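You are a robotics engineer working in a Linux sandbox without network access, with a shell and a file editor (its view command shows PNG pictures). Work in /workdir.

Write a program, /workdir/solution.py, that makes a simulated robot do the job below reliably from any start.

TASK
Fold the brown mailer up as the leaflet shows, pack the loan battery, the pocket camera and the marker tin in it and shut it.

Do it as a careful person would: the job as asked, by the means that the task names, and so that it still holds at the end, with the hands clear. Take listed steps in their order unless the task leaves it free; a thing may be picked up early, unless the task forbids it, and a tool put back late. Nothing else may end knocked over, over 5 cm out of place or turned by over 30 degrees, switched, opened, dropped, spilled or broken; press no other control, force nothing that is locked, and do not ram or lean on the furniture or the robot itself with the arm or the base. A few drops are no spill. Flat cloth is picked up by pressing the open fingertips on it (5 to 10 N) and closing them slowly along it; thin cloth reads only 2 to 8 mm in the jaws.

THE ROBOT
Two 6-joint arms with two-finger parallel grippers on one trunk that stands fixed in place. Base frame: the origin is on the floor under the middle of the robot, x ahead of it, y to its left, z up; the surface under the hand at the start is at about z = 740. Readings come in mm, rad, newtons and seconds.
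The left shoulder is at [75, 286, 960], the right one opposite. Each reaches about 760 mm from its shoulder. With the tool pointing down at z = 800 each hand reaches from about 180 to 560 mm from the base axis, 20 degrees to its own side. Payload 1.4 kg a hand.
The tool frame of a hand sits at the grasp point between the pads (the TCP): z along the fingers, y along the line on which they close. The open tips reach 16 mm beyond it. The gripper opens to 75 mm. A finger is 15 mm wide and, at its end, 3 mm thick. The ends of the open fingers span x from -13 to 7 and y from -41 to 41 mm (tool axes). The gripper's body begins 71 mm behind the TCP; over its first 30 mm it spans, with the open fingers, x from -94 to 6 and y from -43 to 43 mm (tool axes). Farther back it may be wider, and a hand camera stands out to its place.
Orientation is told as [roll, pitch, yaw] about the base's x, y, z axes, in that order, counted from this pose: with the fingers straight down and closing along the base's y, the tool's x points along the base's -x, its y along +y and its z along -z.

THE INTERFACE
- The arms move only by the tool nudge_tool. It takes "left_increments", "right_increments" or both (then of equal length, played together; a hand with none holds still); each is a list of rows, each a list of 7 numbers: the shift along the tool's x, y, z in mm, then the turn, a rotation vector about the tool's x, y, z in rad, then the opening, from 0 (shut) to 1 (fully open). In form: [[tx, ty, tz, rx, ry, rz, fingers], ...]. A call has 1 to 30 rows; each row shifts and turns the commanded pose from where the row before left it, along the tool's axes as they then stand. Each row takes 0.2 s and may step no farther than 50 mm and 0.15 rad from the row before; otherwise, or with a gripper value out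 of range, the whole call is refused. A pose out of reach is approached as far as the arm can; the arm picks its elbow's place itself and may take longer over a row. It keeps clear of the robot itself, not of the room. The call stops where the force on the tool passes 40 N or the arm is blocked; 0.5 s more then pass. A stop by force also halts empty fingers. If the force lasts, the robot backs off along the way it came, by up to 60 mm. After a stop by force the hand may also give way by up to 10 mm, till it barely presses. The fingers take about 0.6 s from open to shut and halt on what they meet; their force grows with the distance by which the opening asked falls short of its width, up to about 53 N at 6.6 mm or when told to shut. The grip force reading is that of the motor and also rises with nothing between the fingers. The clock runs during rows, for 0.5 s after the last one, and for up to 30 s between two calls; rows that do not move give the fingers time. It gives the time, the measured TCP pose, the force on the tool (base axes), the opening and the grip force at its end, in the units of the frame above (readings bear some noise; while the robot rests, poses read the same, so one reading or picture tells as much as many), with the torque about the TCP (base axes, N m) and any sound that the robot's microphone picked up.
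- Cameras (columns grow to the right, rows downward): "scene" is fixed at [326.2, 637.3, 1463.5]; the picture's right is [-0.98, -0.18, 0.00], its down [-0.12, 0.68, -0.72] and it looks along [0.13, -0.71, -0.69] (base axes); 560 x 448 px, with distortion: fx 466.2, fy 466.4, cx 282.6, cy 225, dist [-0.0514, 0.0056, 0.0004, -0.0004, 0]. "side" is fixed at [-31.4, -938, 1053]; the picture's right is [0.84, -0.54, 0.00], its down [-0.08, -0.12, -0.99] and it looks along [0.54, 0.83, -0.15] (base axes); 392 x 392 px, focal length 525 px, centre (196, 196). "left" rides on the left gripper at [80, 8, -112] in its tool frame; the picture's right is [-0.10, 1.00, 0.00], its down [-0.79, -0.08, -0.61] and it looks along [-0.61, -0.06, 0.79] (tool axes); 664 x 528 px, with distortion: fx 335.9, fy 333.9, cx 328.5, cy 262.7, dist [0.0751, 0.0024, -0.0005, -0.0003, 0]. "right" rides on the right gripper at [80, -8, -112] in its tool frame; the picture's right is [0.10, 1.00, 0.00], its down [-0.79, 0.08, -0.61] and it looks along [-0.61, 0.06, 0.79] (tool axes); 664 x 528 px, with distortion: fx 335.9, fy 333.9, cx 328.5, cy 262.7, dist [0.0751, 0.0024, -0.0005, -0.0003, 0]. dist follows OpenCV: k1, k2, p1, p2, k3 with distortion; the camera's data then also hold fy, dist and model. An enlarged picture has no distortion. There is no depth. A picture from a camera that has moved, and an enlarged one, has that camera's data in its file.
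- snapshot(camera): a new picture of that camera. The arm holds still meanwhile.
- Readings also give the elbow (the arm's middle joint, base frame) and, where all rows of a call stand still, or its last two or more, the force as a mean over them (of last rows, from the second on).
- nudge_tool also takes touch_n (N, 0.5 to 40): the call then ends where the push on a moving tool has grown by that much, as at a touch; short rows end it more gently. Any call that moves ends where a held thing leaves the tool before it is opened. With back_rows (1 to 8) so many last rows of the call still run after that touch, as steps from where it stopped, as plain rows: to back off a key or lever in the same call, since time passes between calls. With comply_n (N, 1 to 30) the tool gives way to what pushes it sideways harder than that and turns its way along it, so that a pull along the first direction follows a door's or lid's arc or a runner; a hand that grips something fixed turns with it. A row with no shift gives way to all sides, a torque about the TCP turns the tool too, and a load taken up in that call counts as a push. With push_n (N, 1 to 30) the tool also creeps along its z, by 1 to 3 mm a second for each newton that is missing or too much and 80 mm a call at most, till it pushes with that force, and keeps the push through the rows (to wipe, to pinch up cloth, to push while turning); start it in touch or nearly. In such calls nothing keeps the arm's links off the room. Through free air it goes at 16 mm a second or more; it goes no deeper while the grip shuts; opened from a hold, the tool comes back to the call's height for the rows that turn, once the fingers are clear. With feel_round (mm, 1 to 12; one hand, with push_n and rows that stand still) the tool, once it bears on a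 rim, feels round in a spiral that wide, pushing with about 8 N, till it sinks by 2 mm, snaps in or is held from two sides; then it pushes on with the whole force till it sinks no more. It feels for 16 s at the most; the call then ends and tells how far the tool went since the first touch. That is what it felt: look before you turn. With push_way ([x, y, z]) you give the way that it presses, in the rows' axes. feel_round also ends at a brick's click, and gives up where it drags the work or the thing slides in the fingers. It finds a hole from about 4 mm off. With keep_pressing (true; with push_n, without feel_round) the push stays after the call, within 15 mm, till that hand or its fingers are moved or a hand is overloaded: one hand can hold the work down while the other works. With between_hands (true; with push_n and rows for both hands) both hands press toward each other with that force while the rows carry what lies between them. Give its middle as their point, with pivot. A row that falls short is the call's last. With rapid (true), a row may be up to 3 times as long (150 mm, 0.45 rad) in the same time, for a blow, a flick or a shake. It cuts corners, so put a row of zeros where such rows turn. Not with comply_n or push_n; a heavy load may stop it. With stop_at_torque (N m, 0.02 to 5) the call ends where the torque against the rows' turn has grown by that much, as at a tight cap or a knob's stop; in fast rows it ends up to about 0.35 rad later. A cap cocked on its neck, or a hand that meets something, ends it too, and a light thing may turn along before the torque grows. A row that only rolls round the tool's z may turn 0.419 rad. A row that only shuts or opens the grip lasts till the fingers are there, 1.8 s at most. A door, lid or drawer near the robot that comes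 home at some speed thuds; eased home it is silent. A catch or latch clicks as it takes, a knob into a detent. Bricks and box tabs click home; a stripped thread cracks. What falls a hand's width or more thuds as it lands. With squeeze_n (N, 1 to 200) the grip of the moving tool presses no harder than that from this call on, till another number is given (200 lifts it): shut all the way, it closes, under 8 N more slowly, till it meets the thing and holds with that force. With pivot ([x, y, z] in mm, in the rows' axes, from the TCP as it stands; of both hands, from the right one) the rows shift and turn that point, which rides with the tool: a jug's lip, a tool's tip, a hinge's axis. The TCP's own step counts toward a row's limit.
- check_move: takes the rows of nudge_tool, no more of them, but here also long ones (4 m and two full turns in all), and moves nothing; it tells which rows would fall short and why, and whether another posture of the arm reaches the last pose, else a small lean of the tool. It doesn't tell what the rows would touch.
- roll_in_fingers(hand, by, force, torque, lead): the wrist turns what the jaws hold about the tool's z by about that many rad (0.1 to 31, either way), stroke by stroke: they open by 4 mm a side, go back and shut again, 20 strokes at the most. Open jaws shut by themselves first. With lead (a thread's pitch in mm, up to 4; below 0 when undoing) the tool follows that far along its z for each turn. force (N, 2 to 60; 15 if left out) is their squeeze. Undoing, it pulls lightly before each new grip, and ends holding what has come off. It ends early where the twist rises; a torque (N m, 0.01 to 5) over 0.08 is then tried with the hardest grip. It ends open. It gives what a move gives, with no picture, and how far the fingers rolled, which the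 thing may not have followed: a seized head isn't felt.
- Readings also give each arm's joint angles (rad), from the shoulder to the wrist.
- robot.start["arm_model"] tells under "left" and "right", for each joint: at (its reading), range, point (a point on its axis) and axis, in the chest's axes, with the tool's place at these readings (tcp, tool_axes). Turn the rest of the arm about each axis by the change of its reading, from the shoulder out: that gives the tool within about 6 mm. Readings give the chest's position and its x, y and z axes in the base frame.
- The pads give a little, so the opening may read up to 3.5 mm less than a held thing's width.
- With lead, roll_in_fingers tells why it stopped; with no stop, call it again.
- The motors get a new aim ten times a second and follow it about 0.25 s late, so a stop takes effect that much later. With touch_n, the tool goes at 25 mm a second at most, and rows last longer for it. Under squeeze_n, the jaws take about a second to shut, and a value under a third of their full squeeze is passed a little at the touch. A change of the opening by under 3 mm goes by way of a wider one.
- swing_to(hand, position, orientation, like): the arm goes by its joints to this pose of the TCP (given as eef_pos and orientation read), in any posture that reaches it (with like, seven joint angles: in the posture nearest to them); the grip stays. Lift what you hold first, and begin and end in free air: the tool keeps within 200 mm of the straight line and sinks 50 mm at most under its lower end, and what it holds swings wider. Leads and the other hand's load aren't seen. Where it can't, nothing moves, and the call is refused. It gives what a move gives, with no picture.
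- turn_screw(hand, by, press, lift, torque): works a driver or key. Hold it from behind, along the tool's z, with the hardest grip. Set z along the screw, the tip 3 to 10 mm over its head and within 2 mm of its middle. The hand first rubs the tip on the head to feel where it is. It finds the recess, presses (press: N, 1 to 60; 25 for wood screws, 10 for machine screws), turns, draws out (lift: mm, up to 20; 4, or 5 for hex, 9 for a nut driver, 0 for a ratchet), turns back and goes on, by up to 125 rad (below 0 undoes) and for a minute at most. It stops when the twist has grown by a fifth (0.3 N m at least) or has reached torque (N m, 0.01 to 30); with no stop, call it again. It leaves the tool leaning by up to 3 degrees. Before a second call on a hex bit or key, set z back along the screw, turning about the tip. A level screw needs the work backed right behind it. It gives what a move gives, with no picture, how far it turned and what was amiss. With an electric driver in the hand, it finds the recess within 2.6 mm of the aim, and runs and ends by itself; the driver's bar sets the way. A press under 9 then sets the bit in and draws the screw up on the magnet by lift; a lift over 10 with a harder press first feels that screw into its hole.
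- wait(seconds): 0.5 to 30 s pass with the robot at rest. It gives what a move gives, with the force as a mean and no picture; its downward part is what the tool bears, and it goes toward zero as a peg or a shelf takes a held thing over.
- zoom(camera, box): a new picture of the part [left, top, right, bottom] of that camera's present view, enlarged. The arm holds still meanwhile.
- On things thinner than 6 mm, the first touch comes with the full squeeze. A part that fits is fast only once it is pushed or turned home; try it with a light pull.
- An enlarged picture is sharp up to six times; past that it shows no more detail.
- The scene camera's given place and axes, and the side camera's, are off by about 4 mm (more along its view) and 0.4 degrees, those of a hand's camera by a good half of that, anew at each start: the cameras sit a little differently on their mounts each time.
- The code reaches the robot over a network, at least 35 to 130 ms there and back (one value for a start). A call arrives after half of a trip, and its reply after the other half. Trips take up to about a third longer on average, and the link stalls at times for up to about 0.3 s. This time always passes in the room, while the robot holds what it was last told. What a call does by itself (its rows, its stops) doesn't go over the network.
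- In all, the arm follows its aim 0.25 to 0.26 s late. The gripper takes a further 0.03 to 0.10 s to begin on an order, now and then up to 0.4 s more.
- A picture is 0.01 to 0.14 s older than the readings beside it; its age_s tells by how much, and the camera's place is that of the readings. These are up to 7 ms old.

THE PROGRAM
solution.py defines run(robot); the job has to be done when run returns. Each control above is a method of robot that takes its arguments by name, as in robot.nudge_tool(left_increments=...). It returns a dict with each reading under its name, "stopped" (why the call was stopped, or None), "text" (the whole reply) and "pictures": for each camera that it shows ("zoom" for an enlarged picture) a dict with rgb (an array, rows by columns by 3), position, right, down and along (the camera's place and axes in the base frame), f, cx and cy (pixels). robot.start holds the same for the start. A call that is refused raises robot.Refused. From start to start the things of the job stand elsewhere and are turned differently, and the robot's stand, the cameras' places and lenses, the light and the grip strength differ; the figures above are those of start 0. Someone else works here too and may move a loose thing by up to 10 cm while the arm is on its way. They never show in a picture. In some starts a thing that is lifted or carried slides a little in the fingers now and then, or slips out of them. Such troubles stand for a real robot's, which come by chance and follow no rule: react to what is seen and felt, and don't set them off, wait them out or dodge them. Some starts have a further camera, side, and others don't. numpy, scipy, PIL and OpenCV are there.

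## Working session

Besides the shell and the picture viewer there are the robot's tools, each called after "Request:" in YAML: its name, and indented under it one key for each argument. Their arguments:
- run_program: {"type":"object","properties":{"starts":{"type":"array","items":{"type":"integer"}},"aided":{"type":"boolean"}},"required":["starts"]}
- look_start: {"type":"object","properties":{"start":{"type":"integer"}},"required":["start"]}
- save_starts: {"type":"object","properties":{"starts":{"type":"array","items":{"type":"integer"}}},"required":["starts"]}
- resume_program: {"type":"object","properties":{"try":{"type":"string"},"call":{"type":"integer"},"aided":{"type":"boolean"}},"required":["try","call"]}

Start 0 reads:
time: 0.0
left_eef_pos: [263.0, 71.7, 978.4]
left_orientation: [0.014, 0.005, 0.002]
left_contact_force: [0.1, 0.3, -0.7]
left_moment: [-0.03, 0.0, 0.0]
left_grip_width: 75.1
left_finger_force: 0.1
left_joint angles: [0.75, 0.257, 0.0, 1.541, 1.356, 1.578, 0.75]
left_elbow: [121.4, 240.1, 1212.7]
right_eef_pos: [299.8, -555.7, 951.2]
right_orientation: [-0.017, 0.002, -0.003]
right_contact_force: [0.1, -0.1, 1.0]
right_moment: [0.01, -0.01, 0.04]
right_grip_width: 74.7
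right_finger_force: 0.0
right_joint angles: [-0.728, 0.419, 0.0, 1.431, 1.281, 1.585, -0.724]
right_elbow: [152.4, -384.8, 1200.0]
chest position: [-0.1, 0.0, 960.0]
chest axes: [[1.0, 0.0, 0.0], [0.0, 1.0, 0.0], [0.0, 0.0, 1.0]]
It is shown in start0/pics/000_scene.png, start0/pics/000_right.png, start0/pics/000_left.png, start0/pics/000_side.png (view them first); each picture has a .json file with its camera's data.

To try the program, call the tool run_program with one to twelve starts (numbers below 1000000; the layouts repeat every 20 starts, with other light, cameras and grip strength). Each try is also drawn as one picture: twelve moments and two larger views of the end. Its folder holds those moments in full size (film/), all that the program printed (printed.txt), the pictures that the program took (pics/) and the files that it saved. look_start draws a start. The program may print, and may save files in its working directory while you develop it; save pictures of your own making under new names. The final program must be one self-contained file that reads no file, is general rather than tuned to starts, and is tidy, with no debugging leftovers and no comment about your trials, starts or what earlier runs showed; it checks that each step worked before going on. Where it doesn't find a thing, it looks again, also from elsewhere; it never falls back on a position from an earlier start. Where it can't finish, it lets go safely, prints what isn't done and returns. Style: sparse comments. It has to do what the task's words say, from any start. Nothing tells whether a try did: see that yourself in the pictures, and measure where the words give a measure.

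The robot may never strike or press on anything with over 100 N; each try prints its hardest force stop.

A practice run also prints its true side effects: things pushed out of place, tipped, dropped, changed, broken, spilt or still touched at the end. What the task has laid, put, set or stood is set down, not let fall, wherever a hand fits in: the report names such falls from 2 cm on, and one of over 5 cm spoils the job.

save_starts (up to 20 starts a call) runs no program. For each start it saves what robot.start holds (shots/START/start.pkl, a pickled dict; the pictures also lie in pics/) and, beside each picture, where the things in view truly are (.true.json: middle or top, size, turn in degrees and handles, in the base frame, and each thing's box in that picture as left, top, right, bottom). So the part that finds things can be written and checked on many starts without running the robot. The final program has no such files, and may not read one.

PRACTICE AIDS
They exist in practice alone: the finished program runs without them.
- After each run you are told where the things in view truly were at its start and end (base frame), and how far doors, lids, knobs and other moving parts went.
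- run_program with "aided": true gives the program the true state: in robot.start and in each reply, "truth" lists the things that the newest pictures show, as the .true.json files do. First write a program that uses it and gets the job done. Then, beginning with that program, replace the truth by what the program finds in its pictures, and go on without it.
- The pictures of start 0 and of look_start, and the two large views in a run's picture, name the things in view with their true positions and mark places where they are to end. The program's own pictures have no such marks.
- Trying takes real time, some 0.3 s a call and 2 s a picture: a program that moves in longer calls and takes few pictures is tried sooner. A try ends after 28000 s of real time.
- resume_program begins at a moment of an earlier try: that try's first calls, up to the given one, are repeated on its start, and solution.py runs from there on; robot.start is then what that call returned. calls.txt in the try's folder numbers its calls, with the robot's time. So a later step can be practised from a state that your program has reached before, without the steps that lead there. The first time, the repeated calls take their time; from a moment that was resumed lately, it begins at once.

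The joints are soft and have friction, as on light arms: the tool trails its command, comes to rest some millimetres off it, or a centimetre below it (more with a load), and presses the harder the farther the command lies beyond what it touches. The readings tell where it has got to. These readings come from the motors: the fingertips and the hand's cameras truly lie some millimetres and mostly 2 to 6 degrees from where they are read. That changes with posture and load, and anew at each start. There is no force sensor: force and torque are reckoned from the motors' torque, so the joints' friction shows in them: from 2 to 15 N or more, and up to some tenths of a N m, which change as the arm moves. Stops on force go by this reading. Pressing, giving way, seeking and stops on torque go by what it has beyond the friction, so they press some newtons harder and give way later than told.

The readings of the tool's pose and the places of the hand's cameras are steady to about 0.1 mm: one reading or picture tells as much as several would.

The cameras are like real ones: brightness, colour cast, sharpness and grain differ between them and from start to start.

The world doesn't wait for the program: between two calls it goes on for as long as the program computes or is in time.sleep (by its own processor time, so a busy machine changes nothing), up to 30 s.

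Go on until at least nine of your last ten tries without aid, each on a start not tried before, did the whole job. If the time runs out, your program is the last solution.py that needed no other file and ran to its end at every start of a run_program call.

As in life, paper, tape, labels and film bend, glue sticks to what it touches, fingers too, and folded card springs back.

```bash
cd /workdir; ls -laR . | head -50; cat start0/pics/*.json; nproc; free -g
```

```text
.:
total 16
drwxr-xr-x  4 agent agent 4096 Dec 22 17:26 .
drwxr-xr-x 22 root  root  4096 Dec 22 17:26 ..
drwxr-xr-x  2 agent agent 4096 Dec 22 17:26 pics
drwxr-xr-x  3 agent agent 4096 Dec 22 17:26 start0

./pics:
total 8
drwxr-xr-x 2 agent agent 4096 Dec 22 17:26 .
drwxr-xr-x 4 agent agent 4096 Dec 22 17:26 ..

./start0:
total 12
drwxr-xr-x 3 agent agent 4096 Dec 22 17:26 .
drwxr-xr-x 4 agent agent 4096 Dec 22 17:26 ..
drwxr-xr-x 2 agent agent 4096 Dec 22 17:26 pics

./start0/pics:
total 1528
drwxr-xr-x 2 agent agent   4096 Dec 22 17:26 .
drwxr-xr-x 3 agent agent   4096 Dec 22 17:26 ..
-rw-r--r-- 1 agent agent    274 Jan  1  1970 000_left.json
-rw-r--r-- 1 agent agent 457040 Jan  1  1970 000_left.png
-rw-r--r-- 1 agent agent    276 Jan  1  1970 000_right.json
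-rw-r--r-- 1 agent agent 456315 Jan  1  1970 000_right.png
-rw-r--r-- 1 agent agent    276 Jan  1  1970 000_scene.json
-rw-r--r-- 1 agent agent 375051 Jan  1  1970 000_scene.png
-rw-r--r-- 1 agent agent    197 Jan  1  1970 000_side.json
-rw-r--r-- 1 agent agent 242891 Jan  1  1970 000_side.png
{"position": [183.9, 77.0, 1089.7], "right": [0.0974, 0.9951, 0.013], "down": [0.7897, -0.0852, 0.6076], "along": [0.6058, -0.0489, -0.7942], "f": 335.9, "cx": 328.5, "cy": 262.7, "fy": 333.9, "dist": [0.0751, 0.0024, -0.0005, -0.0003, 0], "model": "radial", "age_s": 0.091}{"position": [219.2, -560.2, 1063.4], "right": [-0.094, 0.9954, -0.0168], "down": [0.7877, 0.0846, 0.6102], "along": [0.6089, 0.0441, -0.7921], "f": 335.9, "cx": 328.5, "cy": 262.7, "fy": 333.9, "dist": [0.0751, 0.0024, -0.0005, -0.0003, 0], "model": "radial", "age_s": 0.093}{"position": [326.2, 637.3, 1463.5], "right": [-0.9845, -0.1756, 0.0], "down": [-0.1217, 0.6827, -0.7205], "along": [0.1265, -0.7093, -0.6935], "f": 466.2, "cx": 282.6, "cy": 225.0, "fy": 466.4, "dist": [-0.0514, 0.0056, 0.0004, -0.0004, 0], "model": "radial", "age_s": 0.097}{"position": [-31.4, -938.0, 1053.0], "right": [0.8408, -0.5413, 0.0], "down": [-0.0797, -0.1238, -0.9891], "along": [0.5354, 0.8316, -0.1472], "f": 524.8, "cx": 196.0, "cy": 196.0, "age_s": 0.083}2
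               total        used        free      shared  buff/cache   available
Mem:               3           0           3           0           0           3
Swap:              0           0           0
```

View /workdir/start0/pics/000_scene.png

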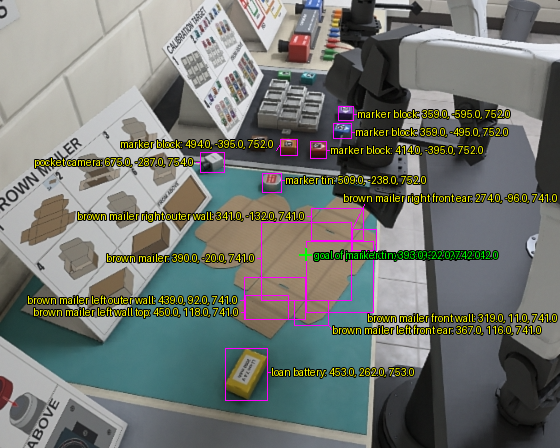

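View /workdir/start0/pics/000_right.png

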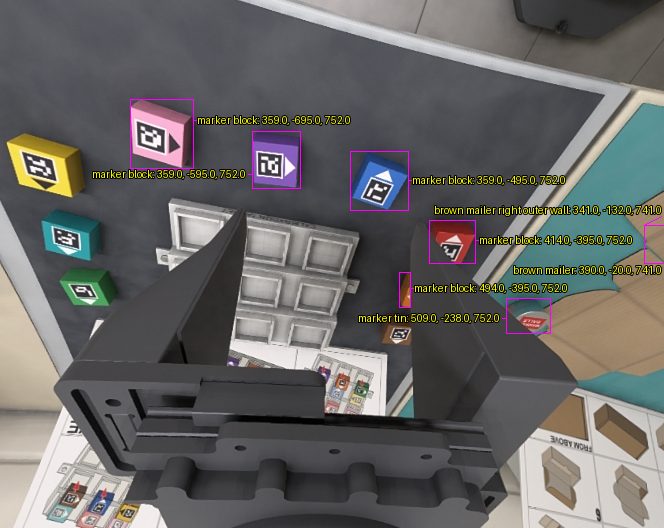

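View /workdir/start0/pics/000_left.png

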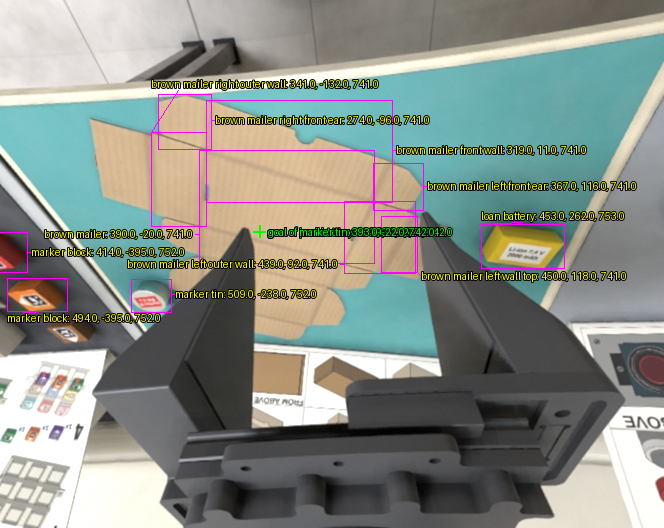

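View /workdir/start0/pics/000_side.png

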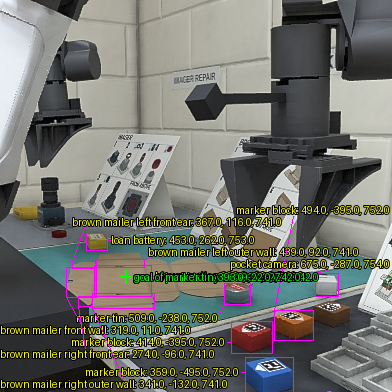

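Request:
save_starts:
  starts: [0,1,2,3,4,5,6,7,8,9,10,11,12,13,14,15,16,17,18,19]

```text
shots/0: start.pkl, pics/000_scene.true.json, pics/000_right.true.json, pics/000_left.true.json, pics/000_side.true.json
shots/1: start.pkl, pics/000_scene.true.json, pics/000_right.true.json, pics/000_left.true.json, pics/000_side.true.json
shots/2: start.pkl, pics/000_scene.true.json, pics/000_right.true.json, pics/000_left.true.json, pics/000_side.true.json
shots/3: start.pkl, pics/000_scene.true.json, pics/000_right.true.json, pics/000_left.true.json, pics/000_side.true.json
shots/4: start.pkl, pics/000_scene.true.json, pics/000_right.true.json, pics/000_left.true.json, pics/000_side.true.json
shots/5: start.pkl, pics/000_scene.true.json, pics/000_right.true.json, pics/000_left.true.json, pics/000_side.true.json
shots/6: start.pkl, pics/000_scene.true.json, pics/000_right.true.json, pics/000_left.true.json, pics/000_side.true.json
shots/7: start.pkl, pics/000_scene.true.json, pics/000_right.true.json, pics/000_left.true.json, pics/000_side.true.json
shots/8: start.pkl, pics/000_scene.true.json, pics/000_right.true.json, pics/000_left.true.json, pics/000_side.true.json
shots/9: start.pkl, pics/000_scene.true.json, pics/000_right.true.json, pics/000_left.true.json, pics/000_side.true.json
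shots/10: start.pkl, pics/000_scene.true.json, pics/000_right.true.json, pics/000_left.true.json, pics/000_side.true.json
shots/11: start.pkl, pics/000_scene.true.json, pics/000_right.true.json, pics/000_left.true.json, pics/000_side.true.json
shots/12: start.pkl, pics/000_scene.true.json, pics/000_right.true.json, pics/000_left.true.json, pics/000_side.true.json
shots/13: start.pkl, pics/000_scene.true.json, pics/000_right.true.json, pics/000_left.true.json, pics/000_side.true.json
shots/14: start.pkl, pics/000_scene.true.json, pics/000_right.true.json, pics/000_left.true.json, pics/000_side.true.json
shots/15: start.pkl, pics/000_scene.true.json, pics/000_right.true.json, pics/000_left.true.json, pics/000_side.true.json
shots/16: start.pkl, pics/000_scene.true.json, pics/000_right.true.json, pics/000_left.true.json, pics/000_side.true.json
shots/17: start.pkl, pics/000_scene.true.json, pics/000_right.true.json, pics/000_left.true.json, pics/000_side.true.json
shots/18: start.pkl, pics/000_scene.true.json, pics/000_right.true.json, pics/000_left.true.json, pics/000_side.true.json
shots/19: start.pkl, pics/000_scene.true.json, pics/000_right.true.json, pics/000_left.true.json, pics/000_side.true.json
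```

```bash
cd /workdir; ls shots/0 shots/0/pics; cat shots/0/pics/000_scene.true.json; echo; cat shots/0/pics/000_left.true.json; python3 -c "
import pickle
s=pickle.load(open('shots/0/start.pkl','rb'))
for k,v in s.items():
    if k=='pictures':
        for c,p in v.items(): print(c,{a:(b if a!='rgb' else b.shape) for a,b in p.items()})
    else: print(k,':',v)
"; python3 -V; pip list 2>/dev/null
```

```text
shots/0:
pics
start.pkl

shots/0/pics:
000_left.json
000_left.png
000_left.true.json
000_right.json
000_right.png
000_right.true.json
000_scene.json
000_scene.png
000_scene.true.json
000_side.json
000_side.png
000_side.true.json
{"time_s": 0.0, "things": [{"name": "brown mailer", "centre": [390.0, -20.0, 741.0], "size": [191.0, 102.0, 2.0], "yaw": -114.0, "tilt": 0, "foot_top_z": [740.0, 742.0], "box": [261, 222, 351, 300]}, {"name": "loan battery", "centre": [453.0, 262.0, 753.0], "size": [70.0, 40.0, 26.0], "yaw": 76.0, "tilt": 0, "foot_top_z": [740.0, 766.0], "box": [225, 348, 267, 400]}, {"name": "brown mailer inside", "top": [393.0, -22.0, 742.0], "size": [152.0, 76.0], "yaw": -114.0}, {"name": "pocket camera", "centre": [675.0, -287.0, 754.0], "size": [36.0, 54.0, 28.0], "yaw": 141.0, "tilt": 0, "foot_top_z": [740.0, 768.0], "box": [200, 152, 224, 172]}, {"name": "marker tin", "centre": [509.0, -238.0, 752.0], "size": [46.0, 46.0, 24.0], "yaw": -87.0, "tilt": 0, "foot_top_z": [740.0, 764.0], "box": [262, 173, 281, 192]}, {"name": "marker block", "centre": [359.0, -595.0, 752.0], "size": [40.0, 40.0, 24.0], "yaw": 6.0, "tilt": 0, "foot_top_z": [740.0, 764.0], "box": [338, 106, 353, 120]}, {"name": "marker block", "centre": [359.0, -495.0, 752.0], "size": [40.0, 40.0, 24.0], "yaw": 82.0, "tilt": 0, "foot_top_z": [740.0, 764.0], "box": [333, 123, 351, 138]}, {"name":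 "marker block", "centre": [359.0, -695.0, 752.0], "size": [40.0, 40.0, 24.0], "yaw": -6.0, "tilt": 0, "foot_top_z": [740.0, 764.0]}, {"name": "brown mailer front wall", "centre": [319.0, 11.0, 741.0], "moves": "turns", "axis": [0.4, 0.92, 0.0], "pivot": [343.0, 0.0, 741.0], "now": 0.0, "shut_open": [90.0, 0.0], "box": [306, 241, 373, 312]}, {"name": "brown mailer left front ear", "centre": [367.0, 116.0, 741.0], "handles": [[377.0, 130.0, 741.0]], "moves": "turns", "axis": [0.92, -0.4, 0.0], "pivot": [356.0, 96.0, 741.0], "now": -0.0, "shut_open": [90.0, 0.0], "box": [294, 300, 328, 325]}, {"name": "marker block", "centre": [414.0, -395.0, 752.0], "size": [40.0, 40.0, 24.0], "yaw": 96.0, "tilt": 0, "foot_top_z": [740.0, 764.0], "box": [310, 141, 326, 158]}, {"name": "brown mailer right front ear", "centre": [274.0, -96.0, 741.0], "handles": [[271.0, -113.0, 741.0]], "moves": "turns", "axis": [-0.92, 0.4, 0.0], "pivot": [281.0, -75.0, 741.0], "now": -0.0, "shut_open": [90.0, 0.0], "box": [352, 229, 376, 250]}, {"name": "brown mailer left outer wall", "centre": [439.0, 92.0, 741.0], "moves": "turns", "axis": [0.92, -0.4, 0.0], "pivot": [428.0, 68.0, 741.0], "now": -0.0, "shut_open": [90.0, 0.0], "box": [244, 277, 305, 319]}, {"name": "brown mailer left wall top", "centre": [450.0, 118.0, 741.0], "moves": "turns", "axis": [0.92, -0.4, 0.0], "pivot": [449.0, 115.0, 741.0], "now": -0.0, "shut_open": [90.0, 0.0], "box": [245, 295, 288, 319]}, {"name": "brown mailer right outer wall", "centre": [341.0, -132.0, 741.0], "moves": "turns", "axis": [-0.92, 0.4, 0.0], "pivot": [351.0, -108.0, 741.0], "now": -0.0, "shut_open": [90.0, 0.0], "box": [311, 208, 363, 240]}, {"name": "marker block", "centre": [494.0, -395.0, 752.0], "size": [40.0, 40.0, 24.0], "yaw": -174.0, "tilt": 0, "foot_top_z":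 [740.0, 764.0], "box": [280, 139, 297, 155]}]}
{"time_s": 0.0, "things": [{"name": "brown mailer", "centre": [390.0, -20.0, 741.0], "size": [191.0, 102.0, 2.0], "yaw": -114.0, "tilt": 0, "foot_top_z": [740.0, 742.0], "box": [199, 150, 374, 263]}, {"name": "loan battery", "centre": [453.0, 262.0, 753.0], "size": [70.0, 40.0, 26.0], "yaw": 76.0, "tilt": 0, "foot_top_z": [740.0, 766.0], "box": [481, 224, 564, 268]}, {"name": "brown mailer inside", "top": [393.0, -22.0, 742.0], "size": [152.0, 76.0], "yaw": -114.0}, {"name": "pocket camera", "centre": [675.0, -287.0, 754.0], "size": [36.0, 54.0, 28.0], "yaw": 141.0, "tilt": 0, "foot_top_z": [740.0, 768.0]}, {"name": "marker tin", "centre": [509.0, -238.0, 752.0], "size": [46.0, 46.0, 24.0], "yaw": -87.0, "tilt": 0, "foot_top_z": [740.0, 764.0], "box": [131, 279, 171, 312]}, {"name": "marker block", "centre": [359.0, -595.0, 752.0], "size": [40.0, 40.0, 24.0], "yaw": 6.0, "tilt": 0, "foot_top_z": [740.0, 764.0]}, {"name": "marker block", "centre": [359.0, -495.0, 752.0], "size": [40.0, 40.0, 24.0], "yaw": 82.0, "tilt": 0, "foot_top_z": [740.0, 764.0]}, {"name": "marker block", "centre": [359.0, -695.0, 752.0], "size": [40.0, 40.0, 24.0], "yaw": -6.0, "tilt": 0, "foot_top_z": [740.0, 764.0]}, {"name": "brown mailer front wall", "centre": [319.0, 11.0, 741.0], "moves": "turns", "axis": [0.4, 0.92, 0.0], "pivot": [343.0, 0.0, 741.0], "now": 0.0, "shut_open": [90.0, 0.0], "box": [206, 100, 392, 202]}, {"name": "brown mailer left front ear", "centre": [367.0, 116.0, 741.0], "handles": [[377.0, 130.0, 741.0]], "moves": "turns", "axis": [0.92, -0.4, 0.0], "pivot": [356.0, 96.0, 741.0], "now": -0.0, "shut_open": [90.0, 0.0], "box": [373, 163, 423, 210]}, {"name": "marker block", "centre": [414.0, -395.0, 752.0], "size": [40.0, 40.0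, 24.0], "yaw": 96.0, "tilt": 0, "foot_top_z": [740.0, 764.0], "box": [-22, 232, 27, 272]}, {"name": "brown mailer right front ear", "centre": [274.0, -96.0, 741.0], "handles": [[271.0, -113.0, 741.0]], "moves": "turns", "axis": [-0.92, 0.4, 0.0], "pivot": [281.0, -75.0, 741.0], "now": -0.0, "shut_open": [90.0, 0.0], "box": [158, 94, 211, 149]}, {"name": "brown mailer left outer wall", "centre": [439.0, 92.0, 741.0], "moves": "turns", "axis": [0.92, -0.4, 0.0], "pivot": [428.0, 68.0, 741.0], "now": -0.0, "shut_open": [90.0, 0.0], "box": [344, 201, 415, 273]}, {"name": "brown mailer left wall top", "centre": [450.0, 118.0, 741.0], "moves": "turns", "axis": [0.92, -0.4, 0.0], "pivot": [449.0, 115.0, 741.0], "now": -0.0, "shut_open": [90.0, 0.0], "box": [381, 216, 417, 272]}, {"name": "brown mailer right outer wall", "centre": [341.0, -132.0, 741.0], "moves": "turns", "axis": [-0.92, 0.4, 0.0], "pivot": [351.0, -108.0, 741.0], "now": -0.0, "shut_open": [90.0, 0.0], "box": [151, 132, 206, 226]}, {"name": "marker block", "centre": [494.0, -395.0, 752.0], "size": [40.0, 40.0, 24.0], "yaw": -174.0, "tilt": 0, "foot_top_z": [740.0, 764.0], "box": [7, 278, 67, 311]}]}stopped : None
text : time: 0.0
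left_eef_pos: [263.0, 71.7, 978.4]
left_orientation: [0.014, 0.005, 0.002]
left_contact_force: [0.1, 0.3, -0.7]
left_moment: [-0.03, 0.0, 0.0]
left_grip_width: 75.1
left_finger_force: 0.1
left_joint angles: [0.75, 0.257, 0.0, 1.541, 1.356, 1.578, 0.75]
left_elbow: [121.4, 240.1, 1212.7]
right_eef_pos: [299.8, -555.7, 951.2]
right_orientation: [-0.017, 0.002, -0.003]
right_contact_force: [0.1, -0.1, 1.0]
right_moment: [0.01, -0.01, 0.04]
right_grip_width: 74.7
right_finger_force: 0.0
right_joint angles: [-0.728, 0.419, 0.0, 1.431, 1.281, 1.585, -0.724]
right_elbow: [152.4, -384.8, 1200.0]
chest position: [-0.1, 0.0, 960.0]
chest axes: [[1.0, 0.0, 0.0], [0.0, 1.0, 0.0], [0.0, 0.0, 1.0]]
time : 0.0
left_eef_pos : [263.0, 71.7, 978.4]
left_orientation : [0.014, 0.005, 0.002]
left_contact_force : [0.1, 0.3, -0.7]
left_moment : [-0.03, 0.0, 0.0]
left_grip_width : 75.1
left_finger_force : 0.1
left_joint angles : [0.75, 0.257, 0.0, 1.541, 1.356, 1.578, 0.75]
left_elbow : [121.4, 240.1, 1212.7]
right_eef_pos : [299.8, -555.7, 951.2]
right_orientation : [-0.017, 0.002, -0.003]
right_contact_force : [0.1, -0.1, 1.0]
right_moment : [0.01, -0.01, 0.04]
right_grip_width : 74.7
right_finger_force : 0.0
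right_joint angles : [-0.728, 0.419, 0.0, 1.431, 1.281, 1.585, -0.724]
right_elbow : [152.4, -384.8, 1200.0]
chest position : [-0.1, 0.0, 960.0]
chest axes : [[1.0, 0.0, 0.0], [0.0, 1.0, 0.0], [0.0, 0.0, 1.0]]
scene {'position': array([ 326.2,  637.3, 1463.5]), 'right': array([-0.9845, -0.1756,  0.    ]), 'down': array([-0.1217,  0.6827, -0.7205]), 'along': array([ 0.1265, -0.7093, -0.6935]), 'f': 466.2, 'cx': 282.6, 'cy': 225.0, 'fy': 466.4, 'dist': array([-0.0514,  0.0056,  0.0004, -0.0004,  0.    ]), 'model': 'radial', 'age_s': 0.097, 'rgb': (448, 560, 3)}
right {'position': array([ 219.2, -560.2, 1063.4]), 'right': array([-0.094 ,  0.9954, -0.0168]), 'down': array([0.7877, 0.0846, 0.6102]), 'along': array([ 0.6089,  0.0441, -0.7921]), 'f': 335.9, 'cx': 328.5, 'cy': 262.7, 'fy': 333.9, 'dist': array([ 0.0751,  0.0024, -0.0005, -0.0003,  0.    ]), 'model': 'radial', 'age_s': 0.093, 'rgb': (528, 664, 3)}
left {'position': array([ 183.9,   77. , 1089.7]), 'right': array([0.0974, 0.9951, 0.013 ]), 'down': array([ 0.7897, -0.0852,  0.6076]), 'along': array([ 0.6058, -0.0489, -0.7942]), 'f': 335.9, 'cx': 328.5, 'cy': 262.7, 'fy': 333.9, 'dist': array([ 0.0751,  0.0024, -0.0005, -0.0003,  0.    ]), 'model': 'radial', 'age_s': 0.091, 'rgb': (528, 664, 3)}
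side {'position': array([ -31.4, -938. , 1053. ]), 'right': array([ 0.8408, -0.5413,  0.    ]), 'down': array([-0.0797, -0.1238, -0.9891]), 'along': array([ 0.5354,  0.8316, -0.1472]), 'f': 524.8, 'cx': 196.0, 'cy': 196.0, 'age_s': 0.083, 'rgb': (392, 392, 3)}
arm_model : {'left': {'at': [0.74997, 0.25709, 0.0, 1.54113, 1.3556, 1.57725, 0.75084], 'range': [[-2.58309, 3.01942], [-1.53589, 2.05949], [0.0, 0.0], [0.03491, 3.05433], [-1.53589, 1.53589], [0.03491, 3.10669], [-2.05949, 2.05949]], 'point': [[60.0, 300.0, -40.9], [74.6, 286.3, 0.0], [74.6, 286.3, 0.0], [123.7, 240.6, 255.3], [308.3, 68.7, 258.5], [336.5, 42.4, 184.0], [307.5, 69.8, 149.2]], 'axis': [[0.0, 0.0, -1.0], [0.6816, 0.7317, 0.0], [0.0, 0.0, 0.0], [0.6816, 0.7317, 0.0], [0.6816, 0.7317, 0.0], [0.7316, -0.6816, -0.0124], [0.0046, -0.0132, 0.9999]], 'slides': [False, False, False, False, False, False, False], 'tcp': [262.9, 71.5, 18.4], 'tool_axes': [[-1.0, -0.0009, 0.0046], [-0.0008, 0.9999, 0.0132], [-0.0046, 0.0132, -0.9999]]}, 'right': {'at': [-0.72745, 0.41853, 0.0, 1.43187, 1.28055, 1.58441, -0.72484], 'range': [[-2.58309, 3.01942], [-1.53589, 2.05949], [0.0, 0.0], [0.03491, 3.05433], [-1.53589, 1.53589], [0.03491, 3.10669], [-2.05949, 2.05949]], 'point': [[60.0, -300.0, -40.9], [75.0, -313.3, 0.0], [75.0, -313.3, 0.0], [155.1, -384.6, 241.2], [343.3, -552.2, 231.3], [373.4, -579.0, 157.7], [343.9, -553.4, 122.0]], 'axis': [[0.0, 0.0, 1.0], [0.6649, 0.7469, 0.0], [0.0, 0.0, 0.0], [0.6649, 0.7469, 0.0], [0.6649, 0.7469, 0.0], [-0.7469, 0.6649, -0.0108], [-0.001, -0.0174, -0.9998]], 'slides': [False, False, False, False, False, False, False], 'tcp': [299.8, -555.5, -8.9], 'tool_axes': [[-1.0, 0.0026, 0.0009], [0.0026, 0.9998, -0.0174], [-0.001, -0.0174, -0.9998]]}}
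Python 3.13.15
```

```bash
cd /workdir; python3 -c "
import numpy, scipy, cv2, PIL; print(numpy.__version__, scipy.__version__, cv2.__version__, PIL.__version__)
try:
    import matplotlib; print('mpl')
except Exception as e: print(e)
try:
    import mujoco; print('mj')
except Exception as e: print(e)
"
python3 - <<'E'
import json,glob,pickle
for s in range(20):
    th={}
    for f in glob.glob(f'shots/{s}/pics/*.true.json'):
        for t in json.load(open(f))['things']:
            if t['name']!='marker block': th[t['name']]=t
    st=pickle.load(open(f'shots/{s}/start.pkl','rb'))
    print(s, list(st['pictures']), st['left_eef_pos'], st['right_eef_pos'], st['chest position'], st['pictures']['scene']['position'])
    for n in th:
        t=th[n]
        if 'size' in t: print('    ',n,t.get('centre',t.get('top')),t['size'],t['yaw'])
E
```

```text
2.3.5 1.16.1 4.12.0 12.3.0
No module named 'matplotlib'
mj
0 ['scene', 'right', 'left', 'side'] [263.0, 71.7, 978.4] [299.8, -555.7, 951.2] [-0.1, 0.0, 960.0] [ 326.2  637.3 1463.5]
     brown mailer [390.0, -20.0, 741.0] [191.0, 102.0, 2.0] -114.0
     loan battery [453.0, 262.0, 753.0] [70.0, 40.0, 26.0] 76.0
     brown mailer inside [393.0, -22.0, 742.0] [152.0, 76.0] -114.0
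     pocket camera [675.0, -287.0, 754.0] [36.0, 54.0, 28.0] 141.0
     marker tin [509.0, -238.0, 752.0] [46.0, 46.0, 24.0] -87.0
1 ['scene', 'right', 'left', 'side'] [267.8, 52.8, 990.0] [339.6, -200.6, 971.2] [0.0, -0.1, 960.0] [ 196.4  544.5 1481.8]
     brown mailer [422.0, -41.0, 741.0] [191.0, 102.0, 2.0] -99.0
     loan battery [448.0, 295.0, 753.0] [70.0, 40.0, 26.0] 28.0
     brown mailer inside [426.0, -42.0, 742.0] [152.0, 76.0] -99.0
     pocket camera [475.0, -259.0, 754.0] [36.0, 54.0, 28.0] 62.0
     marker tin [634.0, -215.0, 752.0] [46.0, 46.0, 24.0] 43.0
2 ['scene', 'right', 'left', 'side'] [320.5, 98.9, 973.8] [331.3, -214.0, 950.4] [-0.2, -0.0, 960.0] [ 533.7 -744.6 1405.1]
     brown mailer [498.0, -50.0, 741.0] [191.0, 102.0, 2.0] -63.0
     loan battery [514.0, 283.0, 753.0] [70.0, 40.0, 26.0] -126.0
     brown mailer inside [501.0, -49.0, 742.0] [152.0, 76.0] -63.0
     pocket camera [618.0, -209.0, 756.0] [36.0, 54.0, 28.0] -141.0
     marker tin [427.0, -236.0, 752.0] [46.0, 46.0, 24.0] -57.0
3 ['scene', 'right', 'left', 'side'] [269.5, 50.0, 952.2] [321.4, -293.7, 984.3] [-0.1, -0.0, 960.1] [ -342.2 -1637.5  2050. ]
     brown mailer [335.0, -80.0, 741.0] [191.0, 102.0, 2.0] -114.0
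     loan battery [407.0, 199.0, 753.0] [70.0, 40.0, 26.0] -57.0
     brown mailer inside [339.0, -81.0, 742.0] [152.0, 76.0] -114.0
     pocket camera [372.0, -340.0, 754.0] [36.0, 54.0, 28.0] -53.0
     marker tin [532.0, -304.0, 752.0] [46.0, 46.0, 24.0] -113.0
4 ['scene', 'right', 'left', 'side'] [288.7, 165.0, 1008.5] [298.1, -150.8, 990.4] [-0.0, -0.0, 960.1] [ 433.5  751.8 1342. ]
     brown mailer [379.0, 39.0, 741.0] [191.0, 102.0, 2.0] 132.0
     loan battery [504.0, 325.0, 753.0] [70.0, 40.0, 26.0] -26.0
     brown mailer inside [376.0, 36.0, 742.0] [152.0, 76.0] 132.0
     pocket camera [469.0, -196.0, 754.0] [36.0, 54.0, 28.0] -169.0
     marker tin [398.0, -228.0, 752.0] [46.0, 46.0, 24.0] 127.0
5 ['scene', 'right', 'left', 'side'] [352.5, 271.9, 950.7] [297.5, -404.9, 947.8] [0.0, -0.0, 960.0] [ 637.2 -962.5 1758.5]
     brown mailer [405.0, 183.0, 741.0] [191.0, 102.0, 2.0] 145.0
     loan battery [399.0, 390.0, 753.0] [70.0, 40.0, 26.0] -133.0
     brown mailer inside [403.0, 180.0, 742.0] [152.0, 76.0] 145.0
     pocket camera [551.0, -106.0, 754.0] [36.0, 54.0, 28.0] -3.0
     marker tin [467.0, -110.0, 752.0] [46.0, 46.0, 24.0] 22.0
6 ['scene', 'right', 'left', 'side'] [269.7, 38.7, 993.9] [358.2, -250.1, 950.4] [0.1, 0.1, 959.9] [ 328.   579.7 1464.2]
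     brown mailer [473.0, -163.0, 741.0] [191.0, 102.0, 2.0] -63.0
     loan battery [568.0, 258.0, 753.0] [70.0, 40.0, 26.0] -11.0
     brown mailer inside [476.0, -161.0, 742.0] [152.0, 76.0] -63.0
     pocket camera [699.0, -172.0, 755.0] [36.0, 54.0, 28.0] 112.0
     marker tin [624.0, -271.0, 752.0] [46.0, 46.0, 24.0] -46.0
7 ['scene', 'right', 'left', 'side'] [261.6, 82.4, 1004.7] [249.1, -480.2, 994.9] [-0.1, -0.2, 960.2] [ 324.4  477.7 1557. ]
     brown mailer [395.0, -2.0, 741.0] [191.0, 102.0, 2.0] -111.0
     loan battery [515.0, 233.0, 753.0] [70.0, 40.0, 26.0] 94.0
     brown mailer inside [398.0, -3.0, 742.0] [152.0, 76.0] -111.0
     pocket camera [550.0, -244.0, 754.0] [36.0, 54.0, 28.0] 24.0
     marker tin [474.0, -214.0, 752.0] [46.0, 46.0, 24.0] -76.0
8 ['scene', 'right', 'left', 'side'] [303.4, 141.3, 991.3] [358.6, -165.6, 950.1] [0.1, -0.1, 960.0] [ 337.2  515.7 1536.4]
     brown mailer [446.0, 58.0, 741.0] [191.0, 102.0, 2.0] -58.0
     loan battery [708.0, 207.0, 753.0] [70.0, 40.0, 26.0] 13.0
     brown mailer inside [449.0, 60.0, 742.0] [152.0, 76.0] -58.0
     pocket camera [356.0, -228.0, 754.0] [36.0, 54.0, 28.0] -100.0
     marker tin [688.0, -151.0, 752.0] [46.0, 46.0, 24.0] 161.0
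9 ['scene', 'right', 'left', 'side'] [300.4, 144.9, 1002.6] [324.0, -76.6, 951.0] [0.0, -0.1, 959.9] [  34.8  641.  1428.3]
     brown mailer [383.0, 95.0, 741.0] [191.0, 102.0, 2.0] 139.0
     loan battery [444.0, 313.0, 753.0] [70.0, 40.0, 26.0] -28.0
     brown mailer inside [381.0, 92.0, 742.0] [152.0, 76.0] 139.0
     pocket camera [434.0, -210.0, 754.0] [36.0, 54.0, 28.0] -111.0
     marker tin [658.0, -183.0, 752.0] [46.0, 46.0, 24.0] 75.0
10 ['scene', 'right', 'left', 'side'] [291.1, 163.7, 998.4] [266.8, -458.5, 979.7] [0.2, -0.0, 960.1] [ 337.1  562.9 1570.9]
     brown mailer [467.0, 37.0, 741.0] [191.0, 102.0, 2.0] -116.0
     loan battery [693.0, 303.0, 753.0] [70.0, 40.0, 26.0] -99.0
     brown mailer inside [471.0, 35.0, 742.0] [152.0, 76.0] -116.0
     pocket camera [522.0, -161.0, 754.0] [36.0, 54.0, 28.0] 23.0
     marker tin [618.0, -160.0, 752.0] [46.0, 46.0, 24.0] 147.0
11 ['scene', 'right', 'left', 'side'] [269.2, 31.5, 951.0] [327.1, -221.4, 995.0] [0.1, -0.1, 960.0] [ 451.1 -603.7 1538. ]
     brown mailer [445.0, -79.0, 741.0] [191.0, 102.0, 2.0] -94.0
     loan battery [552.0, 138.0, 753.0] [70.0, 40.0, 26.0] 61.0
     brown mailer inside [449.0, -79.0, 742.0] [152.0, 76.0] -94.0
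     pocket camera [449.0, -390.0, 754.0] [36.0, 54.0, 28.0] -162.0
     marker tin [593.0, -276.0, 752.0] [46.0, 46.0, 24.0] -38.0
12 ['scene', 'right', 'left', 'side'] [321.3, 94.0, 951.0] [359.7, -161.8, 950.2] [-0.2, 0.1, 959.9] [ 131.   655.  1444.5]
     brown mailer [433.0, -34.0, 741.0] [191.0, 102.0, 2.0] -125.0
     loan battery [438.0, 325.0, 753.0] [70.0, 40.0, 26.0] -45.0
     brown mailer inside [436.0, -36.0, 742.0] [152.0, 76.0] -125.0
     pocket camera [564.0, -205.0, 756.0] [36.0, 54.0, 28.0] -114.0
     marker tin [681.0, -236.0, 752.0] [46.0, 46.0, 24.0] 157.0
13 ['scene', 'right', 'left', 'side'] [305.1, 137.2, 990.0] [266.1, -455.6, 1009.3] [-0.0, 0.0, 960.1] [ 709.3  351.  1589.4]
     brown mailer [397.0, 64.0, 741.0] [191.0, 102.0, 2.0] 137.0
     loan battery [526.0, 234.0, 753.0] [70.0, 40.0, 26.0] 5.0
     brown mailer inside [394.0, 61.0, 742.0] [152.0, 76.0] 137.0
     pocket camera [456.0, -211.0, 754.0] [36.0, 54.0, 28.0] 133.0
     marker tin [528.0, -125.0, 752.0] [46.0, 46.0, 24.0] 75.0
14 ['scene', 'right', 'left', 'side'] [356.3, 168.2, 950.2] [280.1, -439.1, 1009.9] [0.1, 0.0, 960.1] [ 431.3  717.5 1384.9]
     brown mailer [397.0, 130.0, 741.0] [191.0, 102.0, 2.0] -105.0
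     loan battery [466.0, 350.0, 753.0] [70.0, 40.0, 26.0] 179.0
     brown mailer inside [401.0, 129.0, 742.0] [152.0, 76.0] -105.0
     pocket camera [566.0, -256.0, 753.0] [36.0, 54.0, 28.0] 8.0
     marker tin [519.0, -162.0, 752.0] [46.0, 46.0, 24.0] 42.0
15 ['scene', 'right', 'left', 'side'] [381.1, 197.1, 950.8] [362.7, -477.3, 949.3] [-0.0, -0.1, 959.8] [ 233.2  705.2 1488.5]
     brown mailer [336.0, 102.0, 741.0] [191.0, 102.0, 2.0] 55.0
     loan battery [405.0, 378.0, 753.0] [70.0, 40.0, 26.0] 66.0
     brown mailer inside [333.0, 104.0, 742.0] [152.0, 76.0] 55.0
     pocket camera [545.0, -171.0, 754.0] [36.0, 54.0, 28.0] 86.0
     marker tin [557.0, -96.0, 752.0] [46.0, 46.0, 24.0] 100.0
16 ['scene', 'right', 'left', 'side'] [321.4, 94.7, 951.9] [314.8, -110.2, 992.2] [-0.1, 0.1, 959.9] [ 263.   580.6 1555.8]
     brown mailer [290.0, 19.0, 741.0] [191.0, 102.0, 2.0] -74.0
     loan battery [528.0, 292.0, 753.0] [70.0, 40.0, 26.0] -151.0
     brown mailer inside [294.0, 20.0, 742.0] [152.0, 76.0] -74.0
     pocket camera [490.0, -225.0, 754.0] [36.0, 54.0, 28.0] 49.0
     marker tin [259.0, -168.0, 752.0] [46.0, 46.0, 24.0] 147.0
17 ['scene', 'right', 'left', 'side'] [307.5, 127.7, 998.2] [246.0, -480.7, 996.0] [0.0, 0.0, 960.1] [ 299.6  670.6 1408.3]
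     brown mailer [471.0, -28.0, 741.0] [191.0, 102.0, 2.0] -103.0
     loan battery [604.0, 276.0, 753.0] [70.0, 40.0, 26.0] -76.0
     brown mailer inside [474.0, -29.0, 742.0] [152.0, 76.0] -103.0
     pocket camera [726.0, -271.0, 754.0] [36.0, 54.0, 28.0] 40.0
     marker tin [595.0, -231.0, 752.0] [46.0, 46.0, 24.0] -56.0
18 ['scene', 'right', 'left', 'side'] [308.7, 123.8, 952.0] [327.9, -220.8, 951.5] [0.1, -0.0, 959.9] [ 160.6  684.4 1828.1]
     brown mailer [419.0, 41.0, 741.0] [191.0, 102.0, 2.0] -118.0
     loan battery [584.0, 137.0, 753.0] [70.0, 40.0, 26.0] -79.0
     brown mailer inside [423.0, 39.0, 742.0] [152.0, 76.0] -118.0
     pocket camera [566.0, -274.0, 754.0] [36.0, 54.0, 28.0] -150.0
     marker tin [361.0, -289.0, 752.0] [46.0, 46.0, 24.0] -14.0
19 ['scene', 'right', 'left', 'side'] [268.6, 47.5, 951.8] [299.2, -254.3, 981.4] [-0.1, -0.1, 960.2] [ 110.4  738.5 1774.6]
     brown mailer [437.0, -93.0, 741.0] [191.0, 102.0, 2.0] -104.0
     loan battery [486.0, 183.0, 753.0] [70.0, 40.0, 26.0] 45.0
     brown mailer inside [441.0, -93.0, 742.0] [152.0, 76.0] -104.0
     pocket camera [585.0, -303.0, 754.0] [36.0, 54.0, 28.0] 32.0
     marker tin [399.0, -323.0, 752.0] [46.0, 46.0, 24.0] 24.0
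```

```bash
cd /workdir; python3 - <<'E'
import pickle,numpy as np,cv2
for cam in ['scene','left','right']:
  for k in range(2):
    ims=[]
    for s in range(k*10,k*10+10):
        st=pickle.load(open(f'shots/{s}/start.pkl','rb'))
        im=cv2.resize(st['pictures'][cam]['rgb'][:,:,::-1],(480,384),interpolation=cv2.INTER_AREA).copy()
        cv2.putText(im,str(s),(5,25),0,1,(0,0,255),2)
        ims.append(im)
    ims+= [np.zeros_like(im)]*2
    cv2.imwrite(f'pics/m_{cam}{k}.png',np.vstack([np.hstack(ims[i*4:i*4+4]) for i in range(3)]))
E
```

```text
(no output)
```

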